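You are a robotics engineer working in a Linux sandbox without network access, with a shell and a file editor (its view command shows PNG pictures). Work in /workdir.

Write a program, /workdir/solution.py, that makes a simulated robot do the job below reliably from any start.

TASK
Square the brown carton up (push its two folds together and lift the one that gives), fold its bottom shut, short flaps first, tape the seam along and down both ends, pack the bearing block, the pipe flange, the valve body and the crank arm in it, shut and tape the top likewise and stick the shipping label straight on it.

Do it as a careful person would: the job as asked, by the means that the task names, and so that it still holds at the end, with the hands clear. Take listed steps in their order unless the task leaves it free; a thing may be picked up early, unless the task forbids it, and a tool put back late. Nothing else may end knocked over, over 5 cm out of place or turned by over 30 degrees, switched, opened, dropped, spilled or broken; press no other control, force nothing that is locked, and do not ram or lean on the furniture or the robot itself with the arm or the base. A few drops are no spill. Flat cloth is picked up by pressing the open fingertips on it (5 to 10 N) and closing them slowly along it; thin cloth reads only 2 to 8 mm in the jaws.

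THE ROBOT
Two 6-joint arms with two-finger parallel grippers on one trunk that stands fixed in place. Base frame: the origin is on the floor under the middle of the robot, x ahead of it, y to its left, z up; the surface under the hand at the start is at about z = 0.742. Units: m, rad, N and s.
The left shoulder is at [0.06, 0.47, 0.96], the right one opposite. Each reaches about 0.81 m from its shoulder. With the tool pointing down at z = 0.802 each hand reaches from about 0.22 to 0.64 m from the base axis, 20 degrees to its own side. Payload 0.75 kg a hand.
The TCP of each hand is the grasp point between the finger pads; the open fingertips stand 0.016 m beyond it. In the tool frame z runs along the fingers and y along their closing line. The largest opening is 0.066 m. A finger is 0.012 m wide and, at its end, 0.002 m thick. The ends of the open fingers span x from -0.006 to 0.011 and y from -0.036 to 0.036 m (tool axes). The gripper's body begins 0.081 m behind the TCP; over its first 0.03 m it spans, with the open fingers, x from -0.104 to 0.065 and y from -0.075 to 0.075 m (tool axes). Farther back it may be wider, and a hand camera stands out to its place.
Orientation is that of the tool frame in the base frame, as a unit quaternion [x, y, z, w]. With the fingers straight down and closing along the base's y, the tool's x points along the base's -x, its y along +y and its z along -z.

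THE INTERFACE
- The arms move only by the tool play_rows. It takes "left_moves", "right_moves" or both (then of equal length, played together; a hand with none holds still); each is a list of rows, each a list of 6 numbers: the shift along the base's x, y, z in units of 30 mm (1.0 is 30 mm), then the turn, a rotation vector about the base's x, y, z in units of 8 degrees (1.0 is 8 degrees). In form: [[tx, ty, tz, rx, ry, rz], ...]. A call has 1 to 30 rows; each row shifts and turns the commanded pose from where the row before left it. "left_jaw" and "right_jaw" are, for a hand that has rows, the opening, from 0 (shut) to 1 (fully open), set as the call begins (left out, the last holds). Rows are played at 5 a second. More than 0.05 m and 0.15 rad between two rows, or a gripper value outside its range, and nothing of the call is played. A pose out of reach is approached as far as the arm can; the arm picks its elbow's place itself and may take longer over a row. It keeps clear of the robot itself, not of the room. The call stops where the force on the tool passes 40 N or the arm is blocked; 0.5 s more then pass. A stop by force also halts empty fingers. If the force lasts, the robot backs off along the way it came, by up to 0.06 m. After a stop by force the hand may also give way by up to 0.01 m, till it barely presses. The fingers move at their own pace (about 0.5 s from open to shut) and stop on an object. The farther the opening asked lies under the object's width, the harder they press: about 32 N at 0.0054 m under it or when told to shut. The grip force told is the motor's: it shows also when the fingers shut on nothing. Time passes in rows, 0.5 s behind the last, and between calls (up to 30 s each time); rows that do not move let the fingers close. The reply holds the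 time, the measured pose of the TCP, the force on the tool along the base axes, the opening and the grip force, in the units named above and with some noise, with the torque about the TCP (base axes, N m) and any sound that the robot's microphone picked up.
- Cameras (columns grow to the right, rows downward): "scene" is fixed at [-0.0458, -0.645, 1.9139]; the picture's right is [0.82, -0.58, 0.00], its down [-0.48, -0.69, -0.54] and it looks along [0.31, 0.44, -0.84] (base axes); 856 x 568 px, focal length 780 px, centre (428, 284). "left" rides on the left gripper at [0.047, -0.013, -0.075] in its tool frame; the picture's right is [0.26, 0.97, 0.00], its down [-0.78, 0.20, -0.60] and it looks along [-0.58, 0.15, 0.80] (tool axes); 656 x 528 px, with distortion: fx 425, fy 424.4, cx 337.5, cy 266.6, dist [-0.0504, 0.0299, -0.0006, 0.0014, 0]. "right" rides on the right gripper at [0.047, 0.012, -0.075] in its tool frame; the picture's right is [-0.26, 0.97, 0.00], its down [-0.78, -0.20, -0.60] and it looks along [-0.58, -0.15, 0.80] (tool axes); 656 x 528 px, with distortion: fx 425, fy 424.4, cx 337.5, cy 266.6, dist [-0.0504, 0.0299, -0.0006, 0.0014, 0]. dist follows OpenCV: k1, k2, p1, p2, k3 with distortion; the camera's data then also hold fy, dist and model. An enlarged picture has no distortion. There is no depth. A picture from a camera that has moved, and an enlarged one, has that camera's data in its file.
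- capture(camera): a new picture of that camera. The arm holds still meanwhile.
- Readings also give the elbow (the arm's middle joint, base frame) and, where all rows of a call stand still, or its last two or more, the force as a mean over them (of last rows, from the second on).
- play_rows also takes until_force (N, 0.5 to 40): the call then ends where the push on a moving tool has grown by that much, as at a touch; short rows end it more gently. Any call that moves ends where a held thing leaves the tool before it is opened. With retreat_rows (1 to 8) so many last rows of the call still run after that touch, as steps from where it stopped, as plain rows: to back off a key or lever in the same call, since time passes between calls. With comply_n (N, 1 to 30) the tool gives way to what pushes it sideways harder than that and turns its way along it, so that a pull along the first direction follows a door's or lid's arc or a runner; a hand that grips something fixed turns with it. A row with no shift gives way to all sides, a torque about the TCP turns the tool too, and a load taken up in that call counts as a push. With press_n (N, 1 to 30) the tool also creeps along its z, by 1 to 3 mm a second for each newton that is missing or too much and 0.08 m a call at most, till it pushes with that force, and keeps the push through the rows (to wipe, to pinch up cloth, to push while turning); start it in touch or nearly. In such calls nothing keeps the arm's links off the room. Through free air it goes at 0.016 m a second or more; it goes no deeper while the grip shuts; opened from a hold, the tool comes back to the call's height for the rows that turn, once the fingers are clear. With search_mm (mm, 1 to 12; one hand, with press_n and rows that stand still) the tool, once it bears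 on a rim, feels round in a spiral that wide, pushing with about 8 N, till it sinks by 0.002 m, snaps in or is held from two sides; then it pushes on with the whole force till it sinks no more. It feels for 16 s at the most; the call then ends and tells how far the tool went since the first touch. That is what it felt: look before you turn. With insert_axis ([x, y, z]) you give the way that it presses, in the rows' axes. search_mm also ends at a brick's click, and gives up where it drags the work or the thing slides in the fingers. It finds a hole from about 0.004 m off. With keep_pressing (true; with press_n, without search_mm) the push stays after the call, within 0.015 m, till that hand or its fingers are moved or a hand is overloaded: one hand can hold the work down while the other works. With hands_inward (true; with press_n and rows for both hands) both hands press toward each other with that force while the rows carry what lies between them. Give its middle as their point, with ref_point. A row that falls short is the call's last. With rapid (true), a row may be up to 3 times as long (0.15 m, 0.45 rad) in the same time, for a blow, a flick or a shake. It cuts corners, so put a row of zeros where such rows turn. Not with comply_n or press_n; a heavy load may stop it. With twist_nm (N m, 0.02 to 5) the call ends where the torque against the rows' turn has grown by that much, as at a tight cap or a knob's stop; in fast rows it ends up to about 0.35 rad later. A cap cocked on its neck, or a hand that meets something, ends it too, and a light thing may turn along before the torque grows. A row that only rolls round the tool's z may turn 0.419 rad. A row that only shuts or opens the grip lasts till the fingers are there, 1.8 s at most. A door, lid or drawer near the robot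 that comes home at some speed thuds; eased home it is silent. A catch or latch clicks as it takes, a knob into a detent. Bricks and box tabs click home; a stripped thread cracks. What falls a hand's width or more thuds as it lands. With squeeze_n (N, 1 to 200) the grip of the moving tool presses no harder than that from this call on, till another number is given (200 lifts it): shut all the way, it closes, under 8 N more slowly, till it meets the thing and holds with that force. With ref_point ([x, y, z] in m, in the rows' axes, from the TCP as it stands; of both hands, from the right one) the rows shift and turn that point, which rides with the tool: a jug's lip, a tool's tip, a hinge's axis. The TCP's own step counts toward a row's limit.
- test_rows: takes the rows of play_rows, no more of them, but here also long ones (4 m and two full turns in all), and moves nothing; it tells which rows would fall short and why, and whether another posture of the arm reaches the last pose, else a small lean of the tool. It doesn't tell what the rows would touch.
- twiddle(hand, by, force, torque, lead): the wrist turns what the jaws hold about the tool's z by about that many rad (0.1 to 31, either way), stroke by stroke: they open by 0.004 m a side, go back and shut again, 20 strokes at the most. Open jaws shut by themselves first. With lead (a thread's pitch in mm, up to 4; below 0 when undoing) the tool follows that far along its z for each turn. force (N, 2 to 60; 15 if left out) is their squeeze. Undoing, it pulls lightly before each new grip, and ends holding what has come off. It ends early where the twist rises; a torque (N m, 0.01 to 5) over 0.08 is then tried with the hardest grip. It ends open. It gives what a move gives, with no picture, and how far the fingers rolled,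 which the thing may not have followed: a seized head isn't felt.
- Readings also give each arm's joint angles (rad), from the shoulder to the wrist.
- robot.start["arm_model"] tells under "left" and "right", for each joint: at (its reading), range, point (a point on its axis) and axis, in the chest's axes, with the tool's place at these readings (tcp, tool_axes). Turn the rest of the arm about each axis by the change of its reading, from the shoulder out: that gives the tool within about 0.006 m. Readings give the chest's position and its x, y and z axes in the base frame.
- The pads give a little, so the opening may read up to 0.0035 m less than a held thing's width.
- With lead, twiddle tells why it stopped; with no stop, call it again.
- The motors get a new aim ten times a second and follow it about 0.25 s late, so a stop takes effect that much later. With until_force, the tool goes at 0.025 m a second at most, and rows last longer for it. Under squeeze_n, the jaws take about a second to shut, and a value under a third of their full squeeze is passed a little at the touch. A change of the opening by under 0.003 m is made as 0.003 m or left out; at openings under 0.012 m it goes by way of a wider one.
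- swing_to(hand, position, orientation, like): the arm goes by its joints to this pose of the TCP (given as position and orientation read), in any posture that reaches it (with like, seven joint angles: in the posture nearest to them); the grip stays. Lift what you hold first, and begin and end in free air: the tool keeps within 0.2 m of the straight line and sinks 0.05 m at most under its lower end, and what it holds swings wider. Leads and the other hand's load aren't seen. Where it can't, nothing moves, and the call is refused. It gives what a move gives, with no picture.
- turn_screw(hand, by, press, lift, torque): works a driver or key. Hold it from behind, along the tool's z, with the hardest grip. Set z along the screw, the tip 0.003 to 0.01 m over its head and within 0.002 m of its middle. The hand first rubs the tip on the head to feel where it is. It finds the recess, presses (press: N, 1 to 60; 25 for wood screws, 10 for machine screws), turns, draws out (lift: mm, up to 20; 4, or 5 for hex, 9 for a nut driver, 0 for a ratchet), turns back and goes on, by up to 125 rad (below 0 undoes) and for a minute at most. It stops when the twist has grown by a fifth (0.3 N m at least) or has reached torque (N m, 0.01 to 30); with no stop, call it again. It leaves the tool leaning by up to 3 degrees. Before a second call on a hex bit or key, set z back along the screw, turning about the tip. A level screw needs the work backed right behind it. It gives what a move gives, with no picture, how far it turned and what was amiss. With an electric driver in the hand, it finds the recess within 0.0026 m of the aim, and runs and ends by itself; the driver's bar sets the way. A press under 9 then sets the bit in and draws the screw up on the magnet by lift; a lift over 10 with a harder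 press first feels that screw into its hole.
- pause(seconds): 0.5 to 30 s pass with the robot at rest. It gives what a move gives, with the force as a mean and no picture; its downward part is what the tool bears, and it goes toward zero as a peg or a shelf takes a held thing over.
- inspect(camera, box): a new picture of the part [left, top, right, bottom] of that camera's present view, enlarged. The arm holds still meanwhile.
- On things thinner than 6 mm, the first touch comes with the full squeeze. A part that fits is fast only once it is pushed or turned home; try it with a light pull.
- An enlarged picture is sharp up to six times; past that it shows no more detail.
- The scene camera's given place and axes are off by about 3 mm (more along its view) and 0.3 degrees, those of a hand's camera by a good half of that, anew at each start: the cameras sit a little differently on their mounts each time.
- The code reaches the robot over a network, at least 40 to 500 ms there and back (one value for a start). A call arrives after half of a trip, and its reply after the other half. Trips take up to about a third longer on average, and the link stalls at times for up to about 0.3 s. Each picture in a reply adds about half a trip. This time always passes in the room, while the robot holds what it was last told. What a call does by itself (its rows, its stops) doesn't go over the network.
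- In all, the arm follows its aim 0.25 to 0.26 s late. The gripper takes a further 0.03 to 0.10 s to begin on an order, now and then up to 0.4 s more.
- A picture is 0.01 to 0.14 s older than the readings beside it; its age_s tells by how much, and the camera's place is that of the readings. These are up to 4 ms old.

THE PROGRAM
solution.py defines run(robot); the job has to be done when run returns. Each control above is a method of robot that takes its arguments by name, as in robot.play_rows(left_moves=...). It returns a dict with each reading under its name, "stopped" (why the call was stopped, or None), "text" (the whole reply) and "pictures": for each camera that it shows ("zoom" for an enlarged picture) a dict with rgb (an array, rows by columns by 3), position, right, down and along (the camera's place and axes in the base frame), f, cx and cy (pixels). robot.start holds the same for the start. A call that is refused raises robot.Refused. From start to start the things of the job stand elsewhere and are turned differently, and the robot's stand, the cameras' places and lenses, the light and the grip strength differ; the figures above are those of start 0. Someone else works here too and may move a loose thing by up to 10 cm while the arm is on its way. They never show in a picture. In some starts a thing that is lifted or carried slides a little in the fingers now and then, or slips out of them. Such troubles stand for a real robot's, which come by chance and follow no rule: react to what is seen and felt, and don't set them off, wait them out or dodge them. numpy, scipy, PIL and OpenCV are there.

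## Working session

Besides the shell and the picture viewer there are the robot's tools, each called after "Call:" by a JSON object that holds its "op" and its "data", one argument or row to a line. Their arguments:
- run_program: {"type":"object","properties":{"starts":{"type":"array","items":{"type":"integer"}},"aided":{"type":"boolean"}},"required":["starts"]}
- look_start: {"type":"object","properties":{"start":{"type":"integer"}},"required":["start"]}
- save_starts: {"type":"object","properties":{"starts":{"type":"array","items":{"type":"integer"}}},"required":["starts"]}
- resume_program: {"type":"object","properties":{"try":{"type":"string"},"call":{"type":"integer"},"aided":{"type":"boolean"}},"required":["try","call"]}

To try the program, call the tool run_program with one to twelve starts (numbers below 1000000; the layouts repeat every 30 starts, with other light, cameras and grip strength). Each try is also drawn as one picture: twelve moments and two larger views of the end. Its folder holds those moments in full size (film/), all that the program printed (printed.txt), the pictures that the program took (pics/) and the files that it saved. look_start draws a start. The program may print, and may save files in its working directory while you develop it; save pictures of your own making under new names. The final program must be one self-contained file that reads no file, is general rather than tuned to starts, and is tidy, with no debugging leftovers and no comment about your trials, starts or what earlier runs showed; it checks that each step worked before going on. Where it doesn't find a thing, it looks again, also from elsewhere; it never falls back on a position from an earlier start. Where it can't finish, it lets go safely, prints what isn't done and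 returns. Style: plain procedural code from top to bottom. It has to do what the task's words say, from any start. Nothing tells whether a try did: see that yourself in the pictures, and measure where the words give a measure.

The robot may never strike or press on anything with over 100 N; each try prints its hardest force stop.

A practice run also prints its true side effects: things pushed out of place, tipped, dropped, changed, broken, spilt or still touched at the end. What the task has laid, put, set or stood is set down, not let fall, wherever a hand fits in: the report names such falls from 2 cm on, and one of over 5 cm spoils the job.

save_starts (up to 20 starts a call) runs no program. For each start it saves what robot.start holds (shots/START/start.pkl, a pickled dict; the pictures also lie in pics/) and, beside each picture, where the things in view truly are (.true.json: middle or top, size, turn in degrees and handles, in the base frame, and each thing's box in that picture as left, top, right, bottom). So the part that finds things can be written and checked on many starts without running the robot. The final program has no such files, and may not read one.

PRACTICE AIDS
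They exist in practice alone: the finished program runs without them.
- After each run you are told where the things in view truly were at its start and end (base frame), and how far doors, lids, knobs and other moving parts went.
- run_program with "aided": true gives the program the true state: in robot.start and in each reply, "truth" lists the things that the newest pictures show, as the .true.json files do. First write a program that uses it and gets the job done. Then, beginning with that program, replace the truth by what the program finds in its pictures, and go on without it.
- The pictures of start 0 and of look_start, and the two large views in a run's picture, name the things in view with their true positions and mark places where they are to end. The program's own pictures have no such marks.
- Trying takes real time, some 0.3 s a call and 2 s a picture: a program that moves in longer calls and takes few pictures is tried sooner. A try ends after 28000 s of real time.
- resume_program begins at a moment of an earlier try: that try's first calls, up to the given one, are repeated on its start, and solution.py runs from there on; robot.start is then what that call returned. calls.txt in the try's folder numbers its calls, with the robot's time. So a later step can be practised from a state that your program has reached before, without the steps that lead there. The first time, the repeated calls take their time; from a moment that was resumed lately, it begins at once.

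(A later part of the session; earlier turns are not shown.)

```bash
cd /workdir; cat src/carton.py src/flaps.py
```

```text
from survey import *

# ---------------------------------------------------------------- finding the carton in any stance

FLAP_KEYS = [(wall, end) for end in (-1, 1) for wall in WALLS]
SHUT = np.pi / 2


def carton_state(stance, x, y, yaw, fold=np.pi / 2, flaps=None):
    return {"stance": stance, "place": vec(x, y, yaw), "fold": fold, "flaps": dict(flaps or {})}


def middle_frame(box):
    """Frame in the middle between the walls, with the axes of the carton's own."""
    x, y, yaw = box["place"]
    tip_, z = {"lying": (0.0, BOARD + WIDTH / 2 * np.sin(box["fold"])), "bottom up": (-np.pi / 2, HALF_LONG + FLAP),
               "upright": (-np.pi / 2, HALF_LONG + BOARD / 2)}[box["stance"]]
    return pose((x, y, MAT_Z + z), rz(yaw - np.pi / 2) @ rot(EX * tip_))


def front_frame(box):
    return middle_frame(box) @ pose(-WIDTH / 2 * vec(np.cos(box["fold"]), 0, np.sin(box["fold"])))


def box_solids(box):
    return carton_solids(front_frame(box), box["fold"], box["flaps"])


def surface_points(solids, count=5):
    """Points spread through a set of blocks."""
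    share = np.random.default_rng(0).uniform(0.04, 0.96, (len(solids), count * count, 3))
    return (solids[:, :1] + np.einsum("kni,kij->knj", share, solids[:, [4, 2, 1]] - solids[:, :1])).reshape(-1, 3)


def best_place(views, name, points, centre, shifts, turns):
    """The shift and turn about the centre that put the most of the points on the colour in all views, and that share."""
    best = (-1.0, None, None)
    for turn in turns:
        moved = ((points - centre) @ rz(turn).T + centre)[None] + shifts[:, None]
        total = 0.0
        for view in views:
            known = np.where(view["hidden"] > 0, np.float32(0.6), colour(view, name))
            total = total + sample(cv2.copyMakeBorder(known, 1, 1, 1, 1, cv2.BORDER_CONSTANT, value=0.5), project(view, moved) + 1).mean(1)
        total = total / len(views) - 0.05 * np.linalg.norm(shifts, axis=1) - 0.01 * abs(turn)
        best = max(best, (total.max(), shifts[np.argmax(total)], turn), key=lambda b: b[0])
    return best[1], best[2], best[0]


def shift_grid(span, step):
    line = np.arange(-round(span / step), round(span / step) + 1) * step
    return np.array([(x, y, 0.0) for x in line for y in line])


def fit_carton(S, box, views, loose=(), fold_spread=0.1):
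    """Fit the carton's place, the angle of its walls and of the loose flaps. Returns it and the share of its outline that agrees."""
    def state(x):
        return carton_state(box["stance"], *x[:4], box["flaps"] | dict(zip(loose, x[4:])))

    def attempt(start):
        sigma = np.concatenate([vec(0.03, 0.03, 0.15, fold_spread), np.full(len(loose), 0.3)])
        x, _, counts = fit_outlines(S, lambda x: [("card", box_solids(state(x)))], start, sigma, views, (30, 20, 12, 8, 5, 4), 8)
        return state(x), counts[:, 1].sum() / max(counts[:, 0].sum(), 60)

    start = np.concatenate([box["place"], [box["fold"]], [box["flaps"].get(key, 0.0) for key in loose]])
    found = attempt(start)
    if found[1] < 0.7:
        shift, turn, _ = best_place(views, "card", surface_points(box_solids(box), 3), middle_frame(box)[:3, 3], shift_grid(0.13, 0.013),
                                    np.arange(-40, 41, 8) * DEG)
        start[:3] += (shift[0], shift[1], turn)
        found = max(found, attempt(start), key=lambda f: f[1])
    note("carton fit", found[0]["place"][:2], found[0]["place"][2] / DEG, found[0]["fold"] / DEG, [found[0]["flaps"][k] / DEG for k in loose], found[1])
    return found


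def lookout(hand, target, swing=0.0, distance=0.40):
    """A pose on the hand's own side from which its camera sees the target."""
    bearing = np.arctan2(*(target - shoulder(hand))[1::-1]) + swing
    return viewing_pose(hand, target, distance, leaning(15 * DEG, bearing, bearing + np.pi / 2))


def find_carton(S, box, hands=HANDS, loose=(), fold_spread=0.1):
    """Look at the carton with these hands and the scene camera, from other places too if the first pictures don't settle it."""
    best = (box, 0.0)
    for swing in (0.0, 25 * DEG, -20 * DEG):
        target = middle_frame(best[0] if best[1] > 0.4 else box)[:3, 3]
        travel(S, **{hand: lookout(hand, target, SIDE[hand] * swing) for hand in hands}, floor=1.03)
        rest(S)
        views = [look(S, hand) for hand in hands] + [look_closely(S, target + block((-0.17, -0.2, -0.1), (0.17, 0.2, 0.14)))]
        best = max(best, fit_carton(S, box, views, loose, fold_spread), key=lambda f: f[1])
        show_fit(views, [("card", box_solids(best[0]))])
        if best[1] > 0.6:
            break
    if best[1] < 0.4:
        raise Trouble("the carton can't be made out")
    S["box"] = best[0]
    return best[0]


# ---------------------------------------------------------------- standing the carton on end


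def roof_grip(box, along, rolled):
    """The fingers reach over the upper long flap and pinch the wall behind its crease."""
    return front_frame(box) @ wall_frames(box["fold"])["back"] @ pose((along, -HALF_LONG - 0.001, -BOARD / 2), axes(EY, -EZ if rolled else EZ))


def standing_poses(box, goal, along, rolled):
    """The hand's way from the lying carton's roof to where the carton stands with that end up."""
    first, last = roof_grip(box, along, rolled), roof_grip(goal | {"fold": box["fold"]}, along, rolled)
    pitch, yaw = -np.pi / 2 * middle_frame(box)[:3, 0], goal["place"][2] - box["place"][2]
    poses = [shifted(first, -0.115 * first[:3, 2] + 0.10 * EZ), shifted(first, -0.115 * first[:3, 2]), first, shifted(first, 0.05 * EZ)]
    for s in np.linspace(0, 1, 9)[1:]:
        drop = (2 * HALF_LONG + FLAP) * np.sin(s * np.pi / 2) + (WIDTH + BOARD) * np.cos(s * np.pi / 2)
        p = first[:3, 3] + s * (last[:3, 3] - first[:3, 3])
        poses.append(pose((p[0], p[1], MAT_Z + drop + 0.05), rz(s * s * yaw) @ rot(s * pitch) @ first[:3, :3]))
    return poses + [last, shifted(last, 0.11 * EZ)]


def stand_on_end(S, box, goal):
    """Take the lying carton by its roof and stand it up with its near end on top. Returns whether it stayed in the hand."""
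    ways = [(hand, standing_poses(box, goal | {"place": goal["place"] - (0, 0, back)}, along, rolled))
            for hand in HANDS for back in (0, np.pi) for along in (0, -0.05, 0.05) for rolled in (False, True)]
    hand, poses = max(ways, key=lambda way: min(0.7, ease(*way)[0]))
    note("stand", hand, ease(hand, poses)[0])
    other = HANDS[1 - HANDS.index(hand)]
    travel(S, **{hand: poses, other: parked(other)}, floor=0.96, jaws={hand: 0.05})
    go(S, hand, poses[1])
    settle(S, hand)
    go(S, hand, poses[2], step=0.015)
    settle(S, hand, within=0.003)
    peek(S, "in")
    note("width", set_jaw(S, hand, 0.0, 5))
    go(S, hand, poses[3], step=0.012)
    peek(S, "up")
    go(S, hand, poses[4:8], step=0.02, turn=0.1)
    peek(S, "half")
    go(S, hand, poses[8:-2], step=0.02, turn=0.1)
    note("width", width(S, hand))
    go(S, hand, shifted(poses[-2], 0.012 * EZ), step=0.012)
    settle(S, hand)
    peek(S, "over")
    feel(S, hand, -EZ, 0.024, behind=0.002)
    note("down", lag(S, hand), tool(S, hand)[:3, 3] - poses[-2][:3, 3])
    peek(S, "down")
    set_jaw(S, hand, 0.035)
    go(S, hand, shifted(S["aim"][hand], 0.115 * EZ), step=0.02)
    peek(S, "free")


# ---------------------------------------------------------------- turning the carton over between two hands

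SIDE_GRIP = vec(0, 0.034, 0)


def bearing_of(v):
    return np.arctan2(v[1], v[0])


def flipping_frames(box, goal, sense):
    """Frames on the line between the hands, as the carton goes up, over and down, with the share of the turn."""
    start, end = middle_frame(box) @ pose(SIDE_GRIP), middle_frame(goal) @ pose(-SIDE_GRIP)
    corners = block((-LENGTH / 2, -HALF_LONG - BOARD, 0), (LENGTH / 2 + BOARD, HALF_LONG + FLAP, 0)) - SIDE_GRIP
    frames = []
    for s in np.linspace(0, 1, 15):
        R = rz(s * (goal["place"][2] - box["place"][2])) @ start[:3, :3] @ rz(sense * s * np.pi)
        p = start[:3, 3] + s * (end[:3, 3] - start[:3, 3])
        frames.append((pose((p[0], p[1], MAT_Z + 0.022 - (corners @ R[2]).min()), R), s))
    return [(start, 0.0)] + frames + [(pose(end[:3, 3], frames[-1][0][:3, :3]), 1.0)]


def inward_of(hand, T):
    return -SIDE[hand] * T[:3, 2]


def side_poses(hand, frames, tilt, aside, closing, turning):
    """A hand's fingertips on its long wall all the way: two of them that turn with the carton, or both as one pivot."""
    poses = []
    for T, s in frames:
        inward = inward_of(hand, T)
        if turning:
            across = T[:3, :3] @ vec(np.cos(closing), np.sin(closing), 0)
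            down = T[:3, :3] @ vec(-np.sin(closing), np.cos(closing), 0) * np.sign(np.cos(closing))
            roll = tilt * np.cos(s * np.pi) + aside
            R = axes(np.cos(roll) * inward + np.sin(roll) * down, across)
        else:
            R = leaning(np.pi / 2 - tilt, bearing_of(inward) + aside, bearing_of(inward) + aside + closing)
        poses.append(tip_pose(T[:3, 3] - inward * (WIDTH / 2 + BOARD + 0.005 * abs(R[:, 0] @ inward)), R))
    return poses


def obstacles(S, *but):
    """Blocks round the things that lie on the bench."""
    return np.concatenate([solids for name, solids in S["solids"].items() if name not in but])


def room_over_bench(S, T, opening=0.0):
    """How far the hand keeps from the bench and from the things on it."""
    solids = at(T, hand_solids(opening))
    lowest = solids[2:, :, 2].min()
    return lowest - MAT_Z if lowest > 0.85 else min(lowest - MAT_Z, clearance(solids, obstacles(S)))


def plan_side(S, hand, frames, turning):
    def room(poses):
        worst = 1.0
        for k in (0, -1, -3, -5, 3):
            body, T, inward = at(poses[k], hand_solids(0.0)[2:].reshape(-1, 3)), frames[k][0], inward_of(hand, frames[k][0])
            off = (T[:3, 3] - body) @ inward - WIDTH / 2 - BOARD
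            worst = min(worst, off.min() / 0.02, room_over_bench(S, shifted(poses[k], -0.01 * inward), JAW * turning) / 0.025)
        return worst

    def square_on(poses):
        return (0.45 - max(abs(T[:3, 0] @ inward_of(hand, F)) for T, (F, _) in zip(poses, frames))) / 0.03

    turns = [(t, a, c) for t, a in ((20, 0), (20, 4), (20, -4), (24, 0)) for c in (0, 180, 20, 200, -20, 160)] if turning else [
        (t, a, c) for a in (0, 20, -20, 35, -35) for t in (35, 45, 25) for c in (0, 180, 30, 210, -30, 150, 60, 240, -60, 120, 90, -90)]
    return best_of((side_poses(hand, frames, *vec(*turn) * DEG, turning) for turn in turns), square_on, lambda poses: ease(hand, poses[::2])[0] / 0.7, room)


def plan_turn_over(S, box, goal):
    plans = []
    for sense in (1, -1):
        frames = flipping_frames(box, goal, sense)
        for turner in HANDS:
            sides = {hand: plan_side(S, hand, frames, hand == turner) for hand in HANDS}
            plans.append((min(side[1] for side in sides.values()), turner, frames, {hand: side[0] for hand, side in sides.items()}))
            note("turn over", sense, turner, [side[1] for side in sides.values()])
    return max(plans, key=lambda plan: plan[0])


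def carry_between(S, frames, poses, turner=None, force=6.0):
    """Squeeze the carton between the hands and take it through the frames. Returns whether it stayed between them."""
    def apart(k, out, up=0.0):
        return [shifted(poses[hand][k], up * EZ - out * inward_of(hand, frames[k][0])) for hand in HANDS]

    def squeeze(k, newton):
        S["push"] = {hand: newton * inward_of(hand, frames[k][0]) for hand in HANDS}

    def held():
        note("span", np.linalg.norm(tip(S, "left") - tip(S, "right")) - WIDTH - 2 * BOARD, lag(S, "left")[:3] * 1000, lag(S, "right")[:3] * 1000)
        return abs(np.linalg.norm(tip(S, "left") - tip(S, "right")) - WIDTH - 2 * BOARD) < 0.016

    travel(S, *apart(0, 0.045, 0.12), floor=0.96, jaws={hand: JAW * (hand == turner) for hand in HANDS})
    move(S, *apart(0, 0.03, 0.01))
    move(S, *apart(0, 0.012), step=0.01)
    settle(S, *HANDS)
    move(S, *apart(0, 0.0), step=0.004)
    squeeze(0, force)
    follow(S, *([T] * 4 for T in apart(0, 0.0)))
    peek(S, "held")
    for k in range(1, len(frames)):
        kept = held()
        if not kept:
            break
        squeeze(k, force)
        move(S, *apart(k, 0.0, -0.004 * (turner is not None and k == len(frames) - 1)), step=0.008, turn=0.08)
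    squeeze(k, 0.0)
    move(S, *(shifted(S["aim"][hand], -0.015 * inward_of(hand, frames[k][0]) + 0.008 * EZ) for hand in HANDS), step=0.005)
    peek(S, "down")
    move(S, *(shifted(S["aim"][hand], 0.13 * EZ - 0.04 * inward_of(hand, frames[k][0])) for hand in HANDS))
    return kept


def turn_over(S, box, goal):
    _, turner, frames, poses = plan_turn_over(S, box, goal)
    return carry_between(S, frames, poses, turner)


def shift_carton(S, box, goal):
    """Slide the standing carton to a better place between the two hands."""
    level = pose((0, -0.03 * (box["stance"] == "upright"), 0))
    first, last = middle_frame(box) @ level, middle_frame(goal) @ level
    frames = [(blend(first, last, s), s) for s in np.linspace(0, 1, 6)]
    sides = {hand: plan_side(S, hand, frames, False) for hand in HANDS}
    note("shift", [side[1] for side in sides.values()])
    return carry_between(S, frames, {hand: side[0] for hand, side in sides.items()})
from things import *

# ---------------------------------------------------------------- folding the upper flaps of the standing carton

LONG_FLAP = {"left": "back", "right": "front"}
CREASE_MOMENT = {"left": 0.20, "right": 0.20, "front": 0.29, "back": 0.29}
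SPRING_BACK = 57 * DEG
HOLD_OPENING, HOLD_PLACE, HOLD_FORCE = 0.036, -0.064, 14.0


def crease(box, wall, angle=0.0):
    """Frame on an upper flap's crease: x along it, -y out to the flap's tip, z out of its inner face."""
    return front_frame(box) @ flap_frame(wall_frames(box["fold"]), wall, -1, angle)


def flap_angle(box, wall):
    return box["flaps"].get((wall, -1), 0.0) / DEG


def with_flaps(box, degrees, *walls):
    return box | {"flaps": box["flaps"] | {(wall, -1): degrees * DEG for wall in walls}}


def solids_without(box, *walls):
    keep = [3 * k + n for k, wall in enumerate(WALLS) for n in range(3) if n != 1 or wall not in walls]
    return box_solids(box)[keep]


def room_for(T, others, opening=0.0):
    return clearance(at(T, hand_solids(opening)), others)


def over_carton(box, ahead, aside, twist):
    """Tool axes with the fingers down and the wrist leant to the carton's far end and to its left; untwisted, the jaws close across it."""
    return rz(box["place"][2] - np.pi / 2) @ rot((-aside, ahead, 0)) @ rz(twist) @ axes(-EZ, EY)


def bending_step(box, wall, R, face, degrees, out, along=0.0, off=0.0, opening=0.0):
    """The pose at which the fingers just touch a flap's outer (-1) or inner (1) face, and the push that holds it at that angle.

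    Open jaws straddle the flap and bear on it with their hind finger."""
    frame = crease(box, wall, degrees * DEG)
    hind = face * np.sign(R[:, 1] @ crease(box, wall)[:3, 2])
    T = tip_pose(at(frame, (along, -out, 0)) - hind * opening / 2 * R[:, 1], R)
    ends = at(inv(frame) @ T, hand_solids(opening)[[int(hind < 0)] if opening else [0, 1]])
    points = (ends[:, ::2, None] + np.linspace(0, 1, 25)[:, None] * (ends[:, 1::2] - ends[:, ::2])[:, :, None]).reshape(-1, 3)
    touch = min(points[points[:, 1] > -FLAP], key=lambda p: face * p[2])
    bent = np.clip(-face * (degrees - flap_angle(box, wall)) * DEG / SPRING_BACK, 0, 1)
    away = (BOARD / 2 - face * touch[2]) * frame[:3, 2] + off * crease(box, wall, max(degrees, 0) * DEG)[:3, 2]
    return shifted(T, face * away), face * frame[:3, 2] * CREASE_MOMENT[wall] * bent / touch[1]


def remembering(make):
    """The same function of an array, keeping its last result."""
    last = {}

    def made(x):
        if last.get("x") is not x:
            last.update(x=x, result=make(x))
        return last["result"]
    return made


def come_to_flaps(S, steps, jaws, up):
    """Both hands come down from above to their first steps."""
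    above = {hand: eased(hand, shifted(steps[hand][0][0], up * EZ)) for hand in HANDS}
    travel(S, **above, floor=at(above["right"], TIP)[2], jaws=jaws)
    settle(S, *HANDS, within=0.005, tries=1)
    peek(S, "above")
    move(S, *(steps[hand][0][0] for hand in HANDS), step=0.02)
    settle(S, *HANDS)
    peek(S, "start")


def short_flap_steps(box, x, marks):
    """Both hands' steps for their leans and twists, first and last, and their place on the flaps."""
    steps = {}
    for hand, (first, last) in zip(HANDS, x[:12].reshape(2, 2, 3)):
        steps[hand] = [bending_step(box, hand, over_carton(box, *(first + np.clip((a - 60) / 80, 0, 1) * (last - first))), -1, a, x[13], SIDE[hand] * x[12], off)
                       for a, off in marks]
    return steps


def plan_short_flaps(box):
    others, angles = solids_without(box, "left", "right"), (0, 50, 80, 110, 140)
    poses = remembering(lambda x: {hand: [T for T, _ in steps] for hand, steps in short_flap_steps(box, x, [(a, 0.0) for a in angles]).items()})

    def gripping(x):
        normals = np.abs([crease(box, hand, angles[k] * DEG)[:3, 2] @ poses(x)[hand][k][:3, :3] for hand in HANDS for k in (2, 4)])
        return [(x[13] - 0.03) / 0.004, (0.05 - x[13]) / 0.004, (0.6 - normals[:, 0].max()) / 0.1, (0.85 - normals[:, 1].max()) / 0.08,
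                (0.6 - np.abs(np.diff(x[:12].reshape(2, 2, 3), axis=1)).max()) / 0.1]

    starts = [np.append(vec(*turns) * DEG, (along, 0.035)) for *turns, along in (
        (-25, 9, 288, 0, 13, 265, 3, 3, 274, -2, 14, 273, 0.034), (-28, 5, 92, -1, -7, 92, -8, -10, 91, 0, -8, 86, -0.011),
        (-25, 1, 248, 0, -3, 271, 8, -17, 67, -1, -9, 88, 0.022), (-23, 0, 274, 1, 3, 269, 4, -19, 289, 0, -6, 269, 0.037))]
    x, score = climb(starts, [0.06, 0.06, 0.12] * 4 + [0.006, 0.002], gripping, lambda x: [ease(hand, poses(x)[hand])[0] / 0.5 for hand in HANDS],
                     lambda x: [room_for(T, others) / 0.008 for hand in HANDS for T in poses(x)[hand][2:]],
                     lambda x: [room_for(A, at(B, hand_solids(0.0))) / 0.015 for A, B in zip(poses(x)["left"][1:], poses(x)["right"][1:])])
    note("short plan", score, x[:12] / DEG, x[12:])
    return x


def fold_short_flaps(S, box):
    """The hands fold a short flap each, against one another, and bend it far in, since it springs back."""
    x, first = plan_short_flaps(box), min(flap_angle(box, hand) for hand in HANDS)
    steps = short_flap_steps(box, x, [(first, 0.018), (first, 0.003)] + [(a, 0.0) for a in range(140, int(first) + 5, -11)[::-1]] + [(140, 0.0)] * 2)
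    come_to_flaps(S, steps, {hand: 0.0 for hand in HANDS}, 0.085)
    bear_along(S, {hand: steps[hand][1:7] for hand in HANDS})
    peek(S, "a")
    bear_along(S, {hand: steps[hand][7:10] for hand in HANDS})
    peek(S, "b")
    bear_along(S, {hand: steps[hand][10:] for hand in HANDS})
    peek(S, "bent")
    rest(S, 10)
    note("reached", [at(inv(crease(box, hand)), tip(S, hand)) for hand in HANDS])
    steps = short_flap_steps(with_flaps(box, 85, *HANDS), x, [(125, 0.0), (108, 0.0), (90, 0.002), (75, 0.01)])
    bear_along(S, steps, most=0.0)
    move(S, *(shifted(S["aim"][hand], 0.10 * EZ) for hand in HANDS), step=0.02)
    peek(S, "free")


def long_flap_steps(box, x, marks):
    """The left jaws straddle their flap, so that they end with a finger on each; the right flap goes down ahead of them."""
    return {"left": [bending_step(box, "back", over_carton(box, x[0], 0, x[1]), -1, a, FLAP - HOLD_OPENING / 2 - min(a, 0) / 5000, -HOLD_PLACE, off, HOLD_OPENING)
                     for a, _, off in marks],
            "right": [bending_step(box, "front", over_carton(box, *x[2:5]), -1, a, x[5] - min(a, 0) / 3000, HOLD_PLACE + x[6], off * (1.3 - min(a, 0) / 30))
                      for _, a, off in marks]}


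def plan_long_flaps(box):
    marks = [(flap_angle(box, "back"), flap_angle(box, "front"), 0.01), (40, 40, 0.0), (60, 90, 0.0), (90, 90, 0.0)]
    poses = remembering(lambda x: {hand: [T for T, _ in steps] for hand, steps in long_flap_steps(box, x, marks).items()})
    starts = [np.append(vec(-45, left, 10, -40, right) * DEG, (0.04, 0.004)) for left in (0, 180) for right in range(0, 360, 45)]
    x, score = climb(starts, (0, 0, 0.08, 0.08, 0.15, 0.002, 0.003),
                     lambda x: [(x[5] - 0.034) / 0.006, (0.014 - abs(x[6])) / 0.007, (0.62 - abs(poses(x)["right"][-1][2, 0])) / 0.1, (0.95 - np.hypot(*x[2:4])) / 0.1],
                     lambda x: [ease(hand, poses(x)[hand])[0] / 0.5 for hand in HANDS],
                     lambda x: [room_for(A, at(B, hand_solids(0.0)), HOLD_OPENING) / 0.012 for A, B in zip(poses(x)["left"][1:], poses(x)["right"][1:])])
    note("long plan", score, x[:5] / DEG, x[5:])
    return x


def fold_long_flaps(S, box):
    """The hands fold a long flap each, against one another; the left one stays and holds both."""
    first = vec(*(flap_angle(box, LONG_FLAP[hand]) for hand in HANDS))
    marks = [(*first, 0.011), (*first, 0.001)] + [(*angles, 0.0) for angles in np.linspace(first, (38, 42), int(4 - first.min() / 14))[1:]]
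    steps = long_flap_steps(box, plan_long_flaps(box), marks + [(*angles, 0.0) for angles in ((38, 57), (38, 74), (40, 90), (55, 91), (72, 91), (90, 91))])
    come_to_flaps(S, steps, {"left": HOLD_OPENING, "right": 0.0}, 0.08)
    bear_along(S, {hand: steps[hand][1:-6] for hand in HANDS}, most=4.0)
    peek(S, "40")
    bear_along(S, {hand: steps[hand][-6:-3] for hand in HANDS}, most=4.0)
    peek(S, "40-90")
    bear_along(S, {hand: steps[hand][-3:] for hand in HANDS}, most=4.0)
    peek(S, "90")
    S["push"] = {"left": -HOLD_FORCE * EZ, "right": np.zeros(3)}
    move(S, [S["aim"]["left"]] * 3, S["aim"]["right"])
    go(S, "right", shifted(S["aim"]["right"], 0.06 * EZ - 0.04 * S["aim"]["right"][:3, 2]), step=0.015)
    peek(S, "held")


def splaying_steps(box, x, shares):
    steps = {}
    for hand, turn in zip(HANDS, x.reshape(2, 3)):
        first = flap_angle(box, LONG_FLAP[hand])
        steps[hand] = [bending_step(box, LONG_FLAP[hand], over_carton(box, *turn), 1, first - share * (80 + first), 0.054, off=off) for share, off in shares]
    return steps


def splay_long_flaps(S, box):
    """Bend the long flaps outward, to make room for the hand."""
    poses = remembering(lambda x: {hand: [T for T, _ in steps] for hand, steps in splaying_steps(box, x, [(0, 0.01), (1, 0.0)]).items()})
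    starts = [vec(0, 10, left, 0, -10, right) * DEG for left in (90, -90) for right in (90, -90)]
    x, score = climb(starts, [0.06, 0.06, 0.12] * 2, lambda x: [ease(hand, poses(x)[hand])[0] / 0.5 for hand in HANDS],
                     lambda x: [room_for(poses(x)[hand][0], solids_without(box, "front", "back")) / 0.01 for hand in HANDS],
                     lambda x: room_for(poses(x)["left"][0], at(poses(x)["right"][0], hand_solids(0.0))) / 0.02)
    note("splay plan", score, x / DEG)
    steps = splaying_steps(box, x, [(0, 0.01)] + [(share, 0.0) for share in np.linspace(0, 1, 7)] + [(1, 0.0)])
    come_to_flaps(S, steps, {hand: 0.0 for hand in HANDS}, 0.055)
    bear_along(S, {hand: steps[hand][1:] for hand in HANDS}, most=3.0)
    peek(S, "splayed")
    S["push"] = {hand: np.zeros(3) for hand in HANDS}
    move(S, *([steps[hand][5][0], steps[hand][3][0], shifted(steps[hand][1][0], 0.06 * EZ)] for hand in HANDS), step=0.015)
    peek(S, "free")
```

```bash
cd /workdir; ls runs | tail -32 | tr '\n' ' '; ls runs/047_start8 runs/048_start8 runs/042_start8 runs/053_start8; cat src/survey.py src/parts.py
```

```text
038_start8 039_start8 040_start8 041_start8 042_start8 043_start8 044_start8 045_start8 046_start8 047_start8 048_start8 049_start8 050_start8 051_start8 052_start8 053_start8 054_start8 055_start8 056_start8 057_start8 058_start8 059_start8 060_start8 061_start8 062_start8 063_start8 064_start8 065_start8 066_start8 067_start8 068_start8 069_start8 runs/042_start8:
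calls.txt
f_001.png
film
film.png
log.txt
pics
printed.txt
s_028_start.png
s_029_90.png
s_030_held.png
s_031_grip.png
s_032_half.png
s_033_up.png
solution.py
state_gun.pkl
state_long.pkl

runs/047_start8:
calls.txt
film
film.png
log.txt
pics
printed.txt
solution.py

runs/048_start8:
calls.txt
film
film.png
log.txt
pics
printed.txt
solution.py

runs/053_start8:
calls.txt
f_001.png
film
film.png
log.txt
pics
printed.txt
s_041_end.png
s_042_corner.png
s_043_wall.png
s_044_cut.png
s_045_near.png
solution.py
state_taped.pkl
from motion import *

# ---------------------------------------------------------------- the flat carton and the calibration

FLAT_FOLD = 2 * DEG
MAT_SIZE = vec(0.304, 0.423)
GRID_X, GRID_Y = np.arange(0.10, 0.80, 0.004), np.arange(-0.55, 0.45, 0.004)


def lying(x, y, yaw):
    """The carton on its front wall; at yaw 0 its top flaps point away from the robot."""
    return pose((x, y, MAT_Z + BOARD), rz(yaw - np.pi / 2))


def best_rectangle(score, size, yaws):
    """Middle, yaw and mean score of the rectangle that covers the most of a ground map."""
    best, cell = (-np.inf,), GRID_X[1] - GRID_X[0]
    reach_ = int(np.hypot(*size) / 2 / cell) + 1
    X, Y = np.mgrid[-reach_:reach_ + 1, -reach_:reach_ + 1] * cell
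    for yaw in yaws:
        inside = (np.abs(X * np.cos(yaw) + Y * np.sin(yaw)) < size[0] / 2) & (np.abs(Y * np.cos(yaw) - X * np.sin(yaw)) < size[1] / 2)
        total = cv2.filter2D(score, -1, inside.astype(np.float32) / inside.sum(), borderType=cv2.BORDER_CONSTANT)
        i, j = np.unravel_index(np.argmax(total), total.shape)
        if total[i, j] > best[0]:
            best = (total[i, j], vec(GRID_X[i], GRID_Y[j]), yaw)
    return best[1], best[2], best[0]


def mean_map(views, name, z):
    total, count = np.zeros((len(GRID_X), len(GRID_Y)), np.float32), 0
    for view in views:
        image, seen = ground_map(view, colour(view, name), z, GRID_X, GRID_Y)
        total, count = total + (2 * image - 1) * seen, count + seen
    return (total / np.maximum(count, 1)).astype(np.float32)


def flat_model(x):
    return [("card", carton_solids(lying(*x[:3]), FLAT_FOLD, {}))]


def guess_flat(views):
    middle, yaw, score = best_rectangle(mean_map(views, "card", 0.75), (0.25, 0.37), np.arange(-60, 61, 3) * DEG)
    return vec(*(middle + WIDTH / 2 * vec(-np.sin(yaw), np.cos(yaw))), yaw), score


def viewing_pose(hand, target, distance, R):
    """The pose with these axes at which the free part of the hand's picture is centred on the target."""
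    s = SIDE[hand]
    return pose(target - R @ (unit(vec(-0.42, 0.08 * s, 0.88)) * distance + vec(0.047, -0.012 * s, -0.075)), R)


def survey_poses(hand, target):
    s, poses = SIDE[hand], []
    for tilt, towards, yaw, distance in ((15, 50, -75, 0.40), (35, 20, -100, 0.36), (10, 70, -25, 0.40), (40, 85, -40, 0.33),
                                         (25, 60, 25, 0.38), (20, 45, 70, 0.36)):
        T = viewing_pose(hand, target, distance, leaning(tilt * DEG, -s * towards * DEG, np.pi / 2 + s * yaw * DEG))
        T[0, 3], T[2, 3] = np.clip(T[0, 3], 0.22, 0.5), max(T[2, 3], 0.92)
        while reach(hand, T) > 0.57:
            T = shifted(T, 0.01 * unit((shoulder(hand) - T[:3, 3]) * vec(1, 1, 0)))
        poses.append(T)
    return poses


def survey(S):
    """Find the flat carton and calibrate the cameras and the joints on it and on the mat."""
    first = [make_view(S, camera, picture, S["reply"]) for camera, picture in S["robot"].start["pictures"].items()]
    move(S, parked("left"), parked("right"), jaws={"left": JAW, "right": JAW})
    S["scene"] = look(S, "scene")
    x, score = guess_flat(first + [S["scene"]])
    note("guess", x, score)
    middle = at(lying(*x), (WIDTH / 2, 0, 0))
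    views = [look_closely(S, middle + block((-0.2, -0.27, 0), (0.2, 0.27, 0)))]
    for hand in HANDS:
        for T in survey_poses(hand, middle):
            go(S, hand, T)
            rest(S)
            views.append(look(S, hand))
        go(S, hand, parked(hand))
    S["views"] = views
    return calibrate(S, views, x)


def calibrate(S, views, x):
    spread = S["errors cov"]
    x, _, counts = fit_outlines(S, flat_model, x, (0.02, 0.02, 0.08), views, (50, 40, 30, 20, 12, 8, 5), 8, learn=True)
    note("carton", x, counts.T)
    mat = best_rectangle(mean_map(views, "not bench", MAT_Z), MAT_SIZE, [0.0])
    S["errors cov"] = spread
    x, sd, counts = fit_outlines(S, flat_model, x, (0.02, 0.02, 0.08), views, (8, 5, 4, 4), learn=True)
    note("carton", x, sd, counts.T, mat)
    note("errors", S["errors"][:6], S["errors"][6:12] / DEG, S["errors"][12:15], S["errors"][18:24] / DEG, S["errors"][24:27])
    S["flat"] = x
    return x
from flaps import *

# ---------------------------------------------------------------- packing

FLOOR_Z = MAT_Z + 2 * BOARD
# For each part: where the fingertips take it, its width there, whether it is round there, and its quarter of the floor.
HOLDS = {"bearing block": (vec(0, 0, 0.011), 0.041, False, vec(-1, -1)), "pipe flange": (vec(0, 0, 0.014), 0.029, True, vec(1, 1)),
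         "valve body": (vec(0, 0, 0.015), 0.036, False, vec(-1, 1)), "crank arm": (vec(-0.0305, 0, 0.008), 0.029, True, vec(1, -1))}


def floor_frame(box):
    """Frame on the carton's floor: x along it, away from the robot, and z up."""
    return pose((*box["place"][:2], FLOOR_Z), rz(box["place"][2] - np.pi / 2))


def packing_poses(name, box, x):
    """The tool in the part's frame and the part in the carton, for a twist and pitch of the grip and a place, turn and tilt."""
    twist, pitch, u, v, turn, *tilt = x
    grip = tip_pose(HOLDS[name][0], rz(twist) @ ry(pitch) @ axes(-EZ, EY))
    placed = pose((u, v, 0), rot((*tilt, 0)) @ rz(turn))
    return grip, floor_frame(box) @ shifted(placed, -EZ * at(placed, SHAPES[name]["solids"])[..., 2].min())


def plan_packing(S, name, box):
    hand, (_, size, round_, quarter), solids = SHAPES[name]["hand"], HOLDS[name], SHAPES[name]["solids"]
    lying_at, carton = S["things"][name], box_solids(box)
    inside = np.concatenate([carton[np.ptp(carton[..., 2], axis=1) > 0.02]] + [S["solids"][other] for other in S["packed"]])
    beside = np.concatenate([obstacles(S, name), carton])

    def in_quarter(x):
        corners = at(inv(floor_frame(box)) @ packing_poses(name, box, x)[1], solids).reshape(-1, 3)[:, :2] * quarter
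        return np.concatenate([(corners.min(0) + 0.003) / 0.006, (vec(LENGTH, WIDTH) / 2 - corners.max(0)) / 0.008,
                               [(26 * DEG - abs(x[1])) / 0.1, (16 * DEG - np.hypot(*x[5:])) / 0.07]])

    def within_reach(x):
        grip, placed = packing_poses(name, box, x)
        return [ease(hand, [lying_at @ grip])[0] / 0.5, ease(hand, [placed @ grip, shifted(placed @ grip, 0.11 * EZ)])[0] / 0.45]

    def room(x):
        grip, placed = packing_poses(name, box, x)
        return [room_for(placed @ grip, inside, size + 0.008) / 0.007, clearance(at(placed, solids), inside) / 0.007,
                room_for(lying_at @ grip, beside, size + 0.02) / 0.006]

    starts = [vec(twist, 0, *(quarter * (0.046, 0.031)), turn, 0.15 * quarter[1], 0) for turn in (0, np.pi)
              for twist in np.arange(0, 360, 30 if round_ else 180) * DEG]
    x, score = climb(starts, (0.15 * round_, 0.08, 0.004, 0.003, 0.08, 0.05, 0.05), in_quarter, within_reach, room)
    note("pack plan", name, score, x[:2] / DEG, x[2:4], x[4:] / DEG, in_quarter(x), within_reach(x), room(x))
    return packing_poses(name, box, x) + (score,)


def holds(S, hand, size):
    return -0.007 < width(S, hand) - size < 0.004


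def take_part(S, name, grip):
    """Close the jaws on a part and lift it. Returns whether it is held."""
    hand, size, T = SHAPES[name]["hand"], HOLDS[name][1], S["things"][name] @ grip
    travel(S, **{hand: shifted(T, 0.06 * EZ)}, floor=0.84, jaws={hand: size + 0.02})
    go(S, hand, shifted(T, 0.035 * EZ), step=0.015)
    settle(S, hand)
    go(S, hand, T, step=0.012)
    settle(S, hand, tries=2)
    note("at part", lag(S, hand) * 1000, set_jaw(S, hand, 0.0, 5))
    S["load"][hand] = (TIP, 1.5)
    go(S, hand, shifted(T, 0.05 * EZ), step=0.012)
    note("lifted", lag(S, hand) * 1000, width(S, hand))
    return holds(S, hand, size)


def put_part(S, name, T):
    """Lower the held part into the carton till it stands, and let go."""
    hand, size = SHAPES[name]["hand"], HOLDS[name][1]
    above = eased(hand, shifted(T, 0.205 * EZ))
    if travel(S, **{hand: above}, floor=0.97):
        return
    settle(S, hand, within=0.004, tries=1)
    for height, step in ((0.11, 0.025), (0.045, 0.02), (0.010, 0.012)):
        if go(S, hand, shifted(T, height * EZ), step=step):
            break
        note("lower", height, lag(S, hand) * 1000)
        settle(S, hand, tries=2)
    else:
        feel(S, hand, -EZ, 0.02, step=0.003, behind=0.003)
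    note("set down", (tool(S, hand)[:3, 3] - T[:3, 3]) * 1000, lag(S, hand) * 1000, width(S, hand))
    peek(S, "down")
    S["load"][hand] = (TIP, 0.0)
    set_jaw(S, hand, size + 0.008)
    go(S, hand, shifted(T, 0.03 * EZ), step=0.01)
    go(S, hand, [shifted(T, 0.11 * EZ), above])


def seen_in_carton(S, name):
    hand, middle = SHAPES[name]["hand"], floor_frame(S["box"])[:3, 3]
    target = at(floor_frame(S["box"]), (*HOLDS[name][3] * (0.046, 0.031), 0.02))
    travel(S, **{hand: overhead(hand, target, 0.33)}, floor=0.96, jaws={hand: JAW})
    rest(S)
    return spot(S, look(S, hand), name, middle, 0.12, FLOOR_Z)


def pack(S, name):
    hand = SHAPES[name]["hand"]
    for _ in range(4):
        travel(S, **{other_hand(hand): parked(other_hand(hand))}, floor=0.98)
        find_thing(S, name, 0.24)
        grip, placed, _ = plan_packing(S, name, S["box"])
        if not take_part(S, name, grip):
            set_jaw(S, hand, JAW)
            continue
        put_part(S, name, placed @ grip)
        frame = seen_in_carton(S, name)
        if frame is not None:
            note("packed", name, (frame[:3, 3] - placed[:3, 3]) * 1000)
            remember(S, name, frame)
            S["packed"].append(name)
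            return
    raise Trouble("the %s isn't packed" % name)
```

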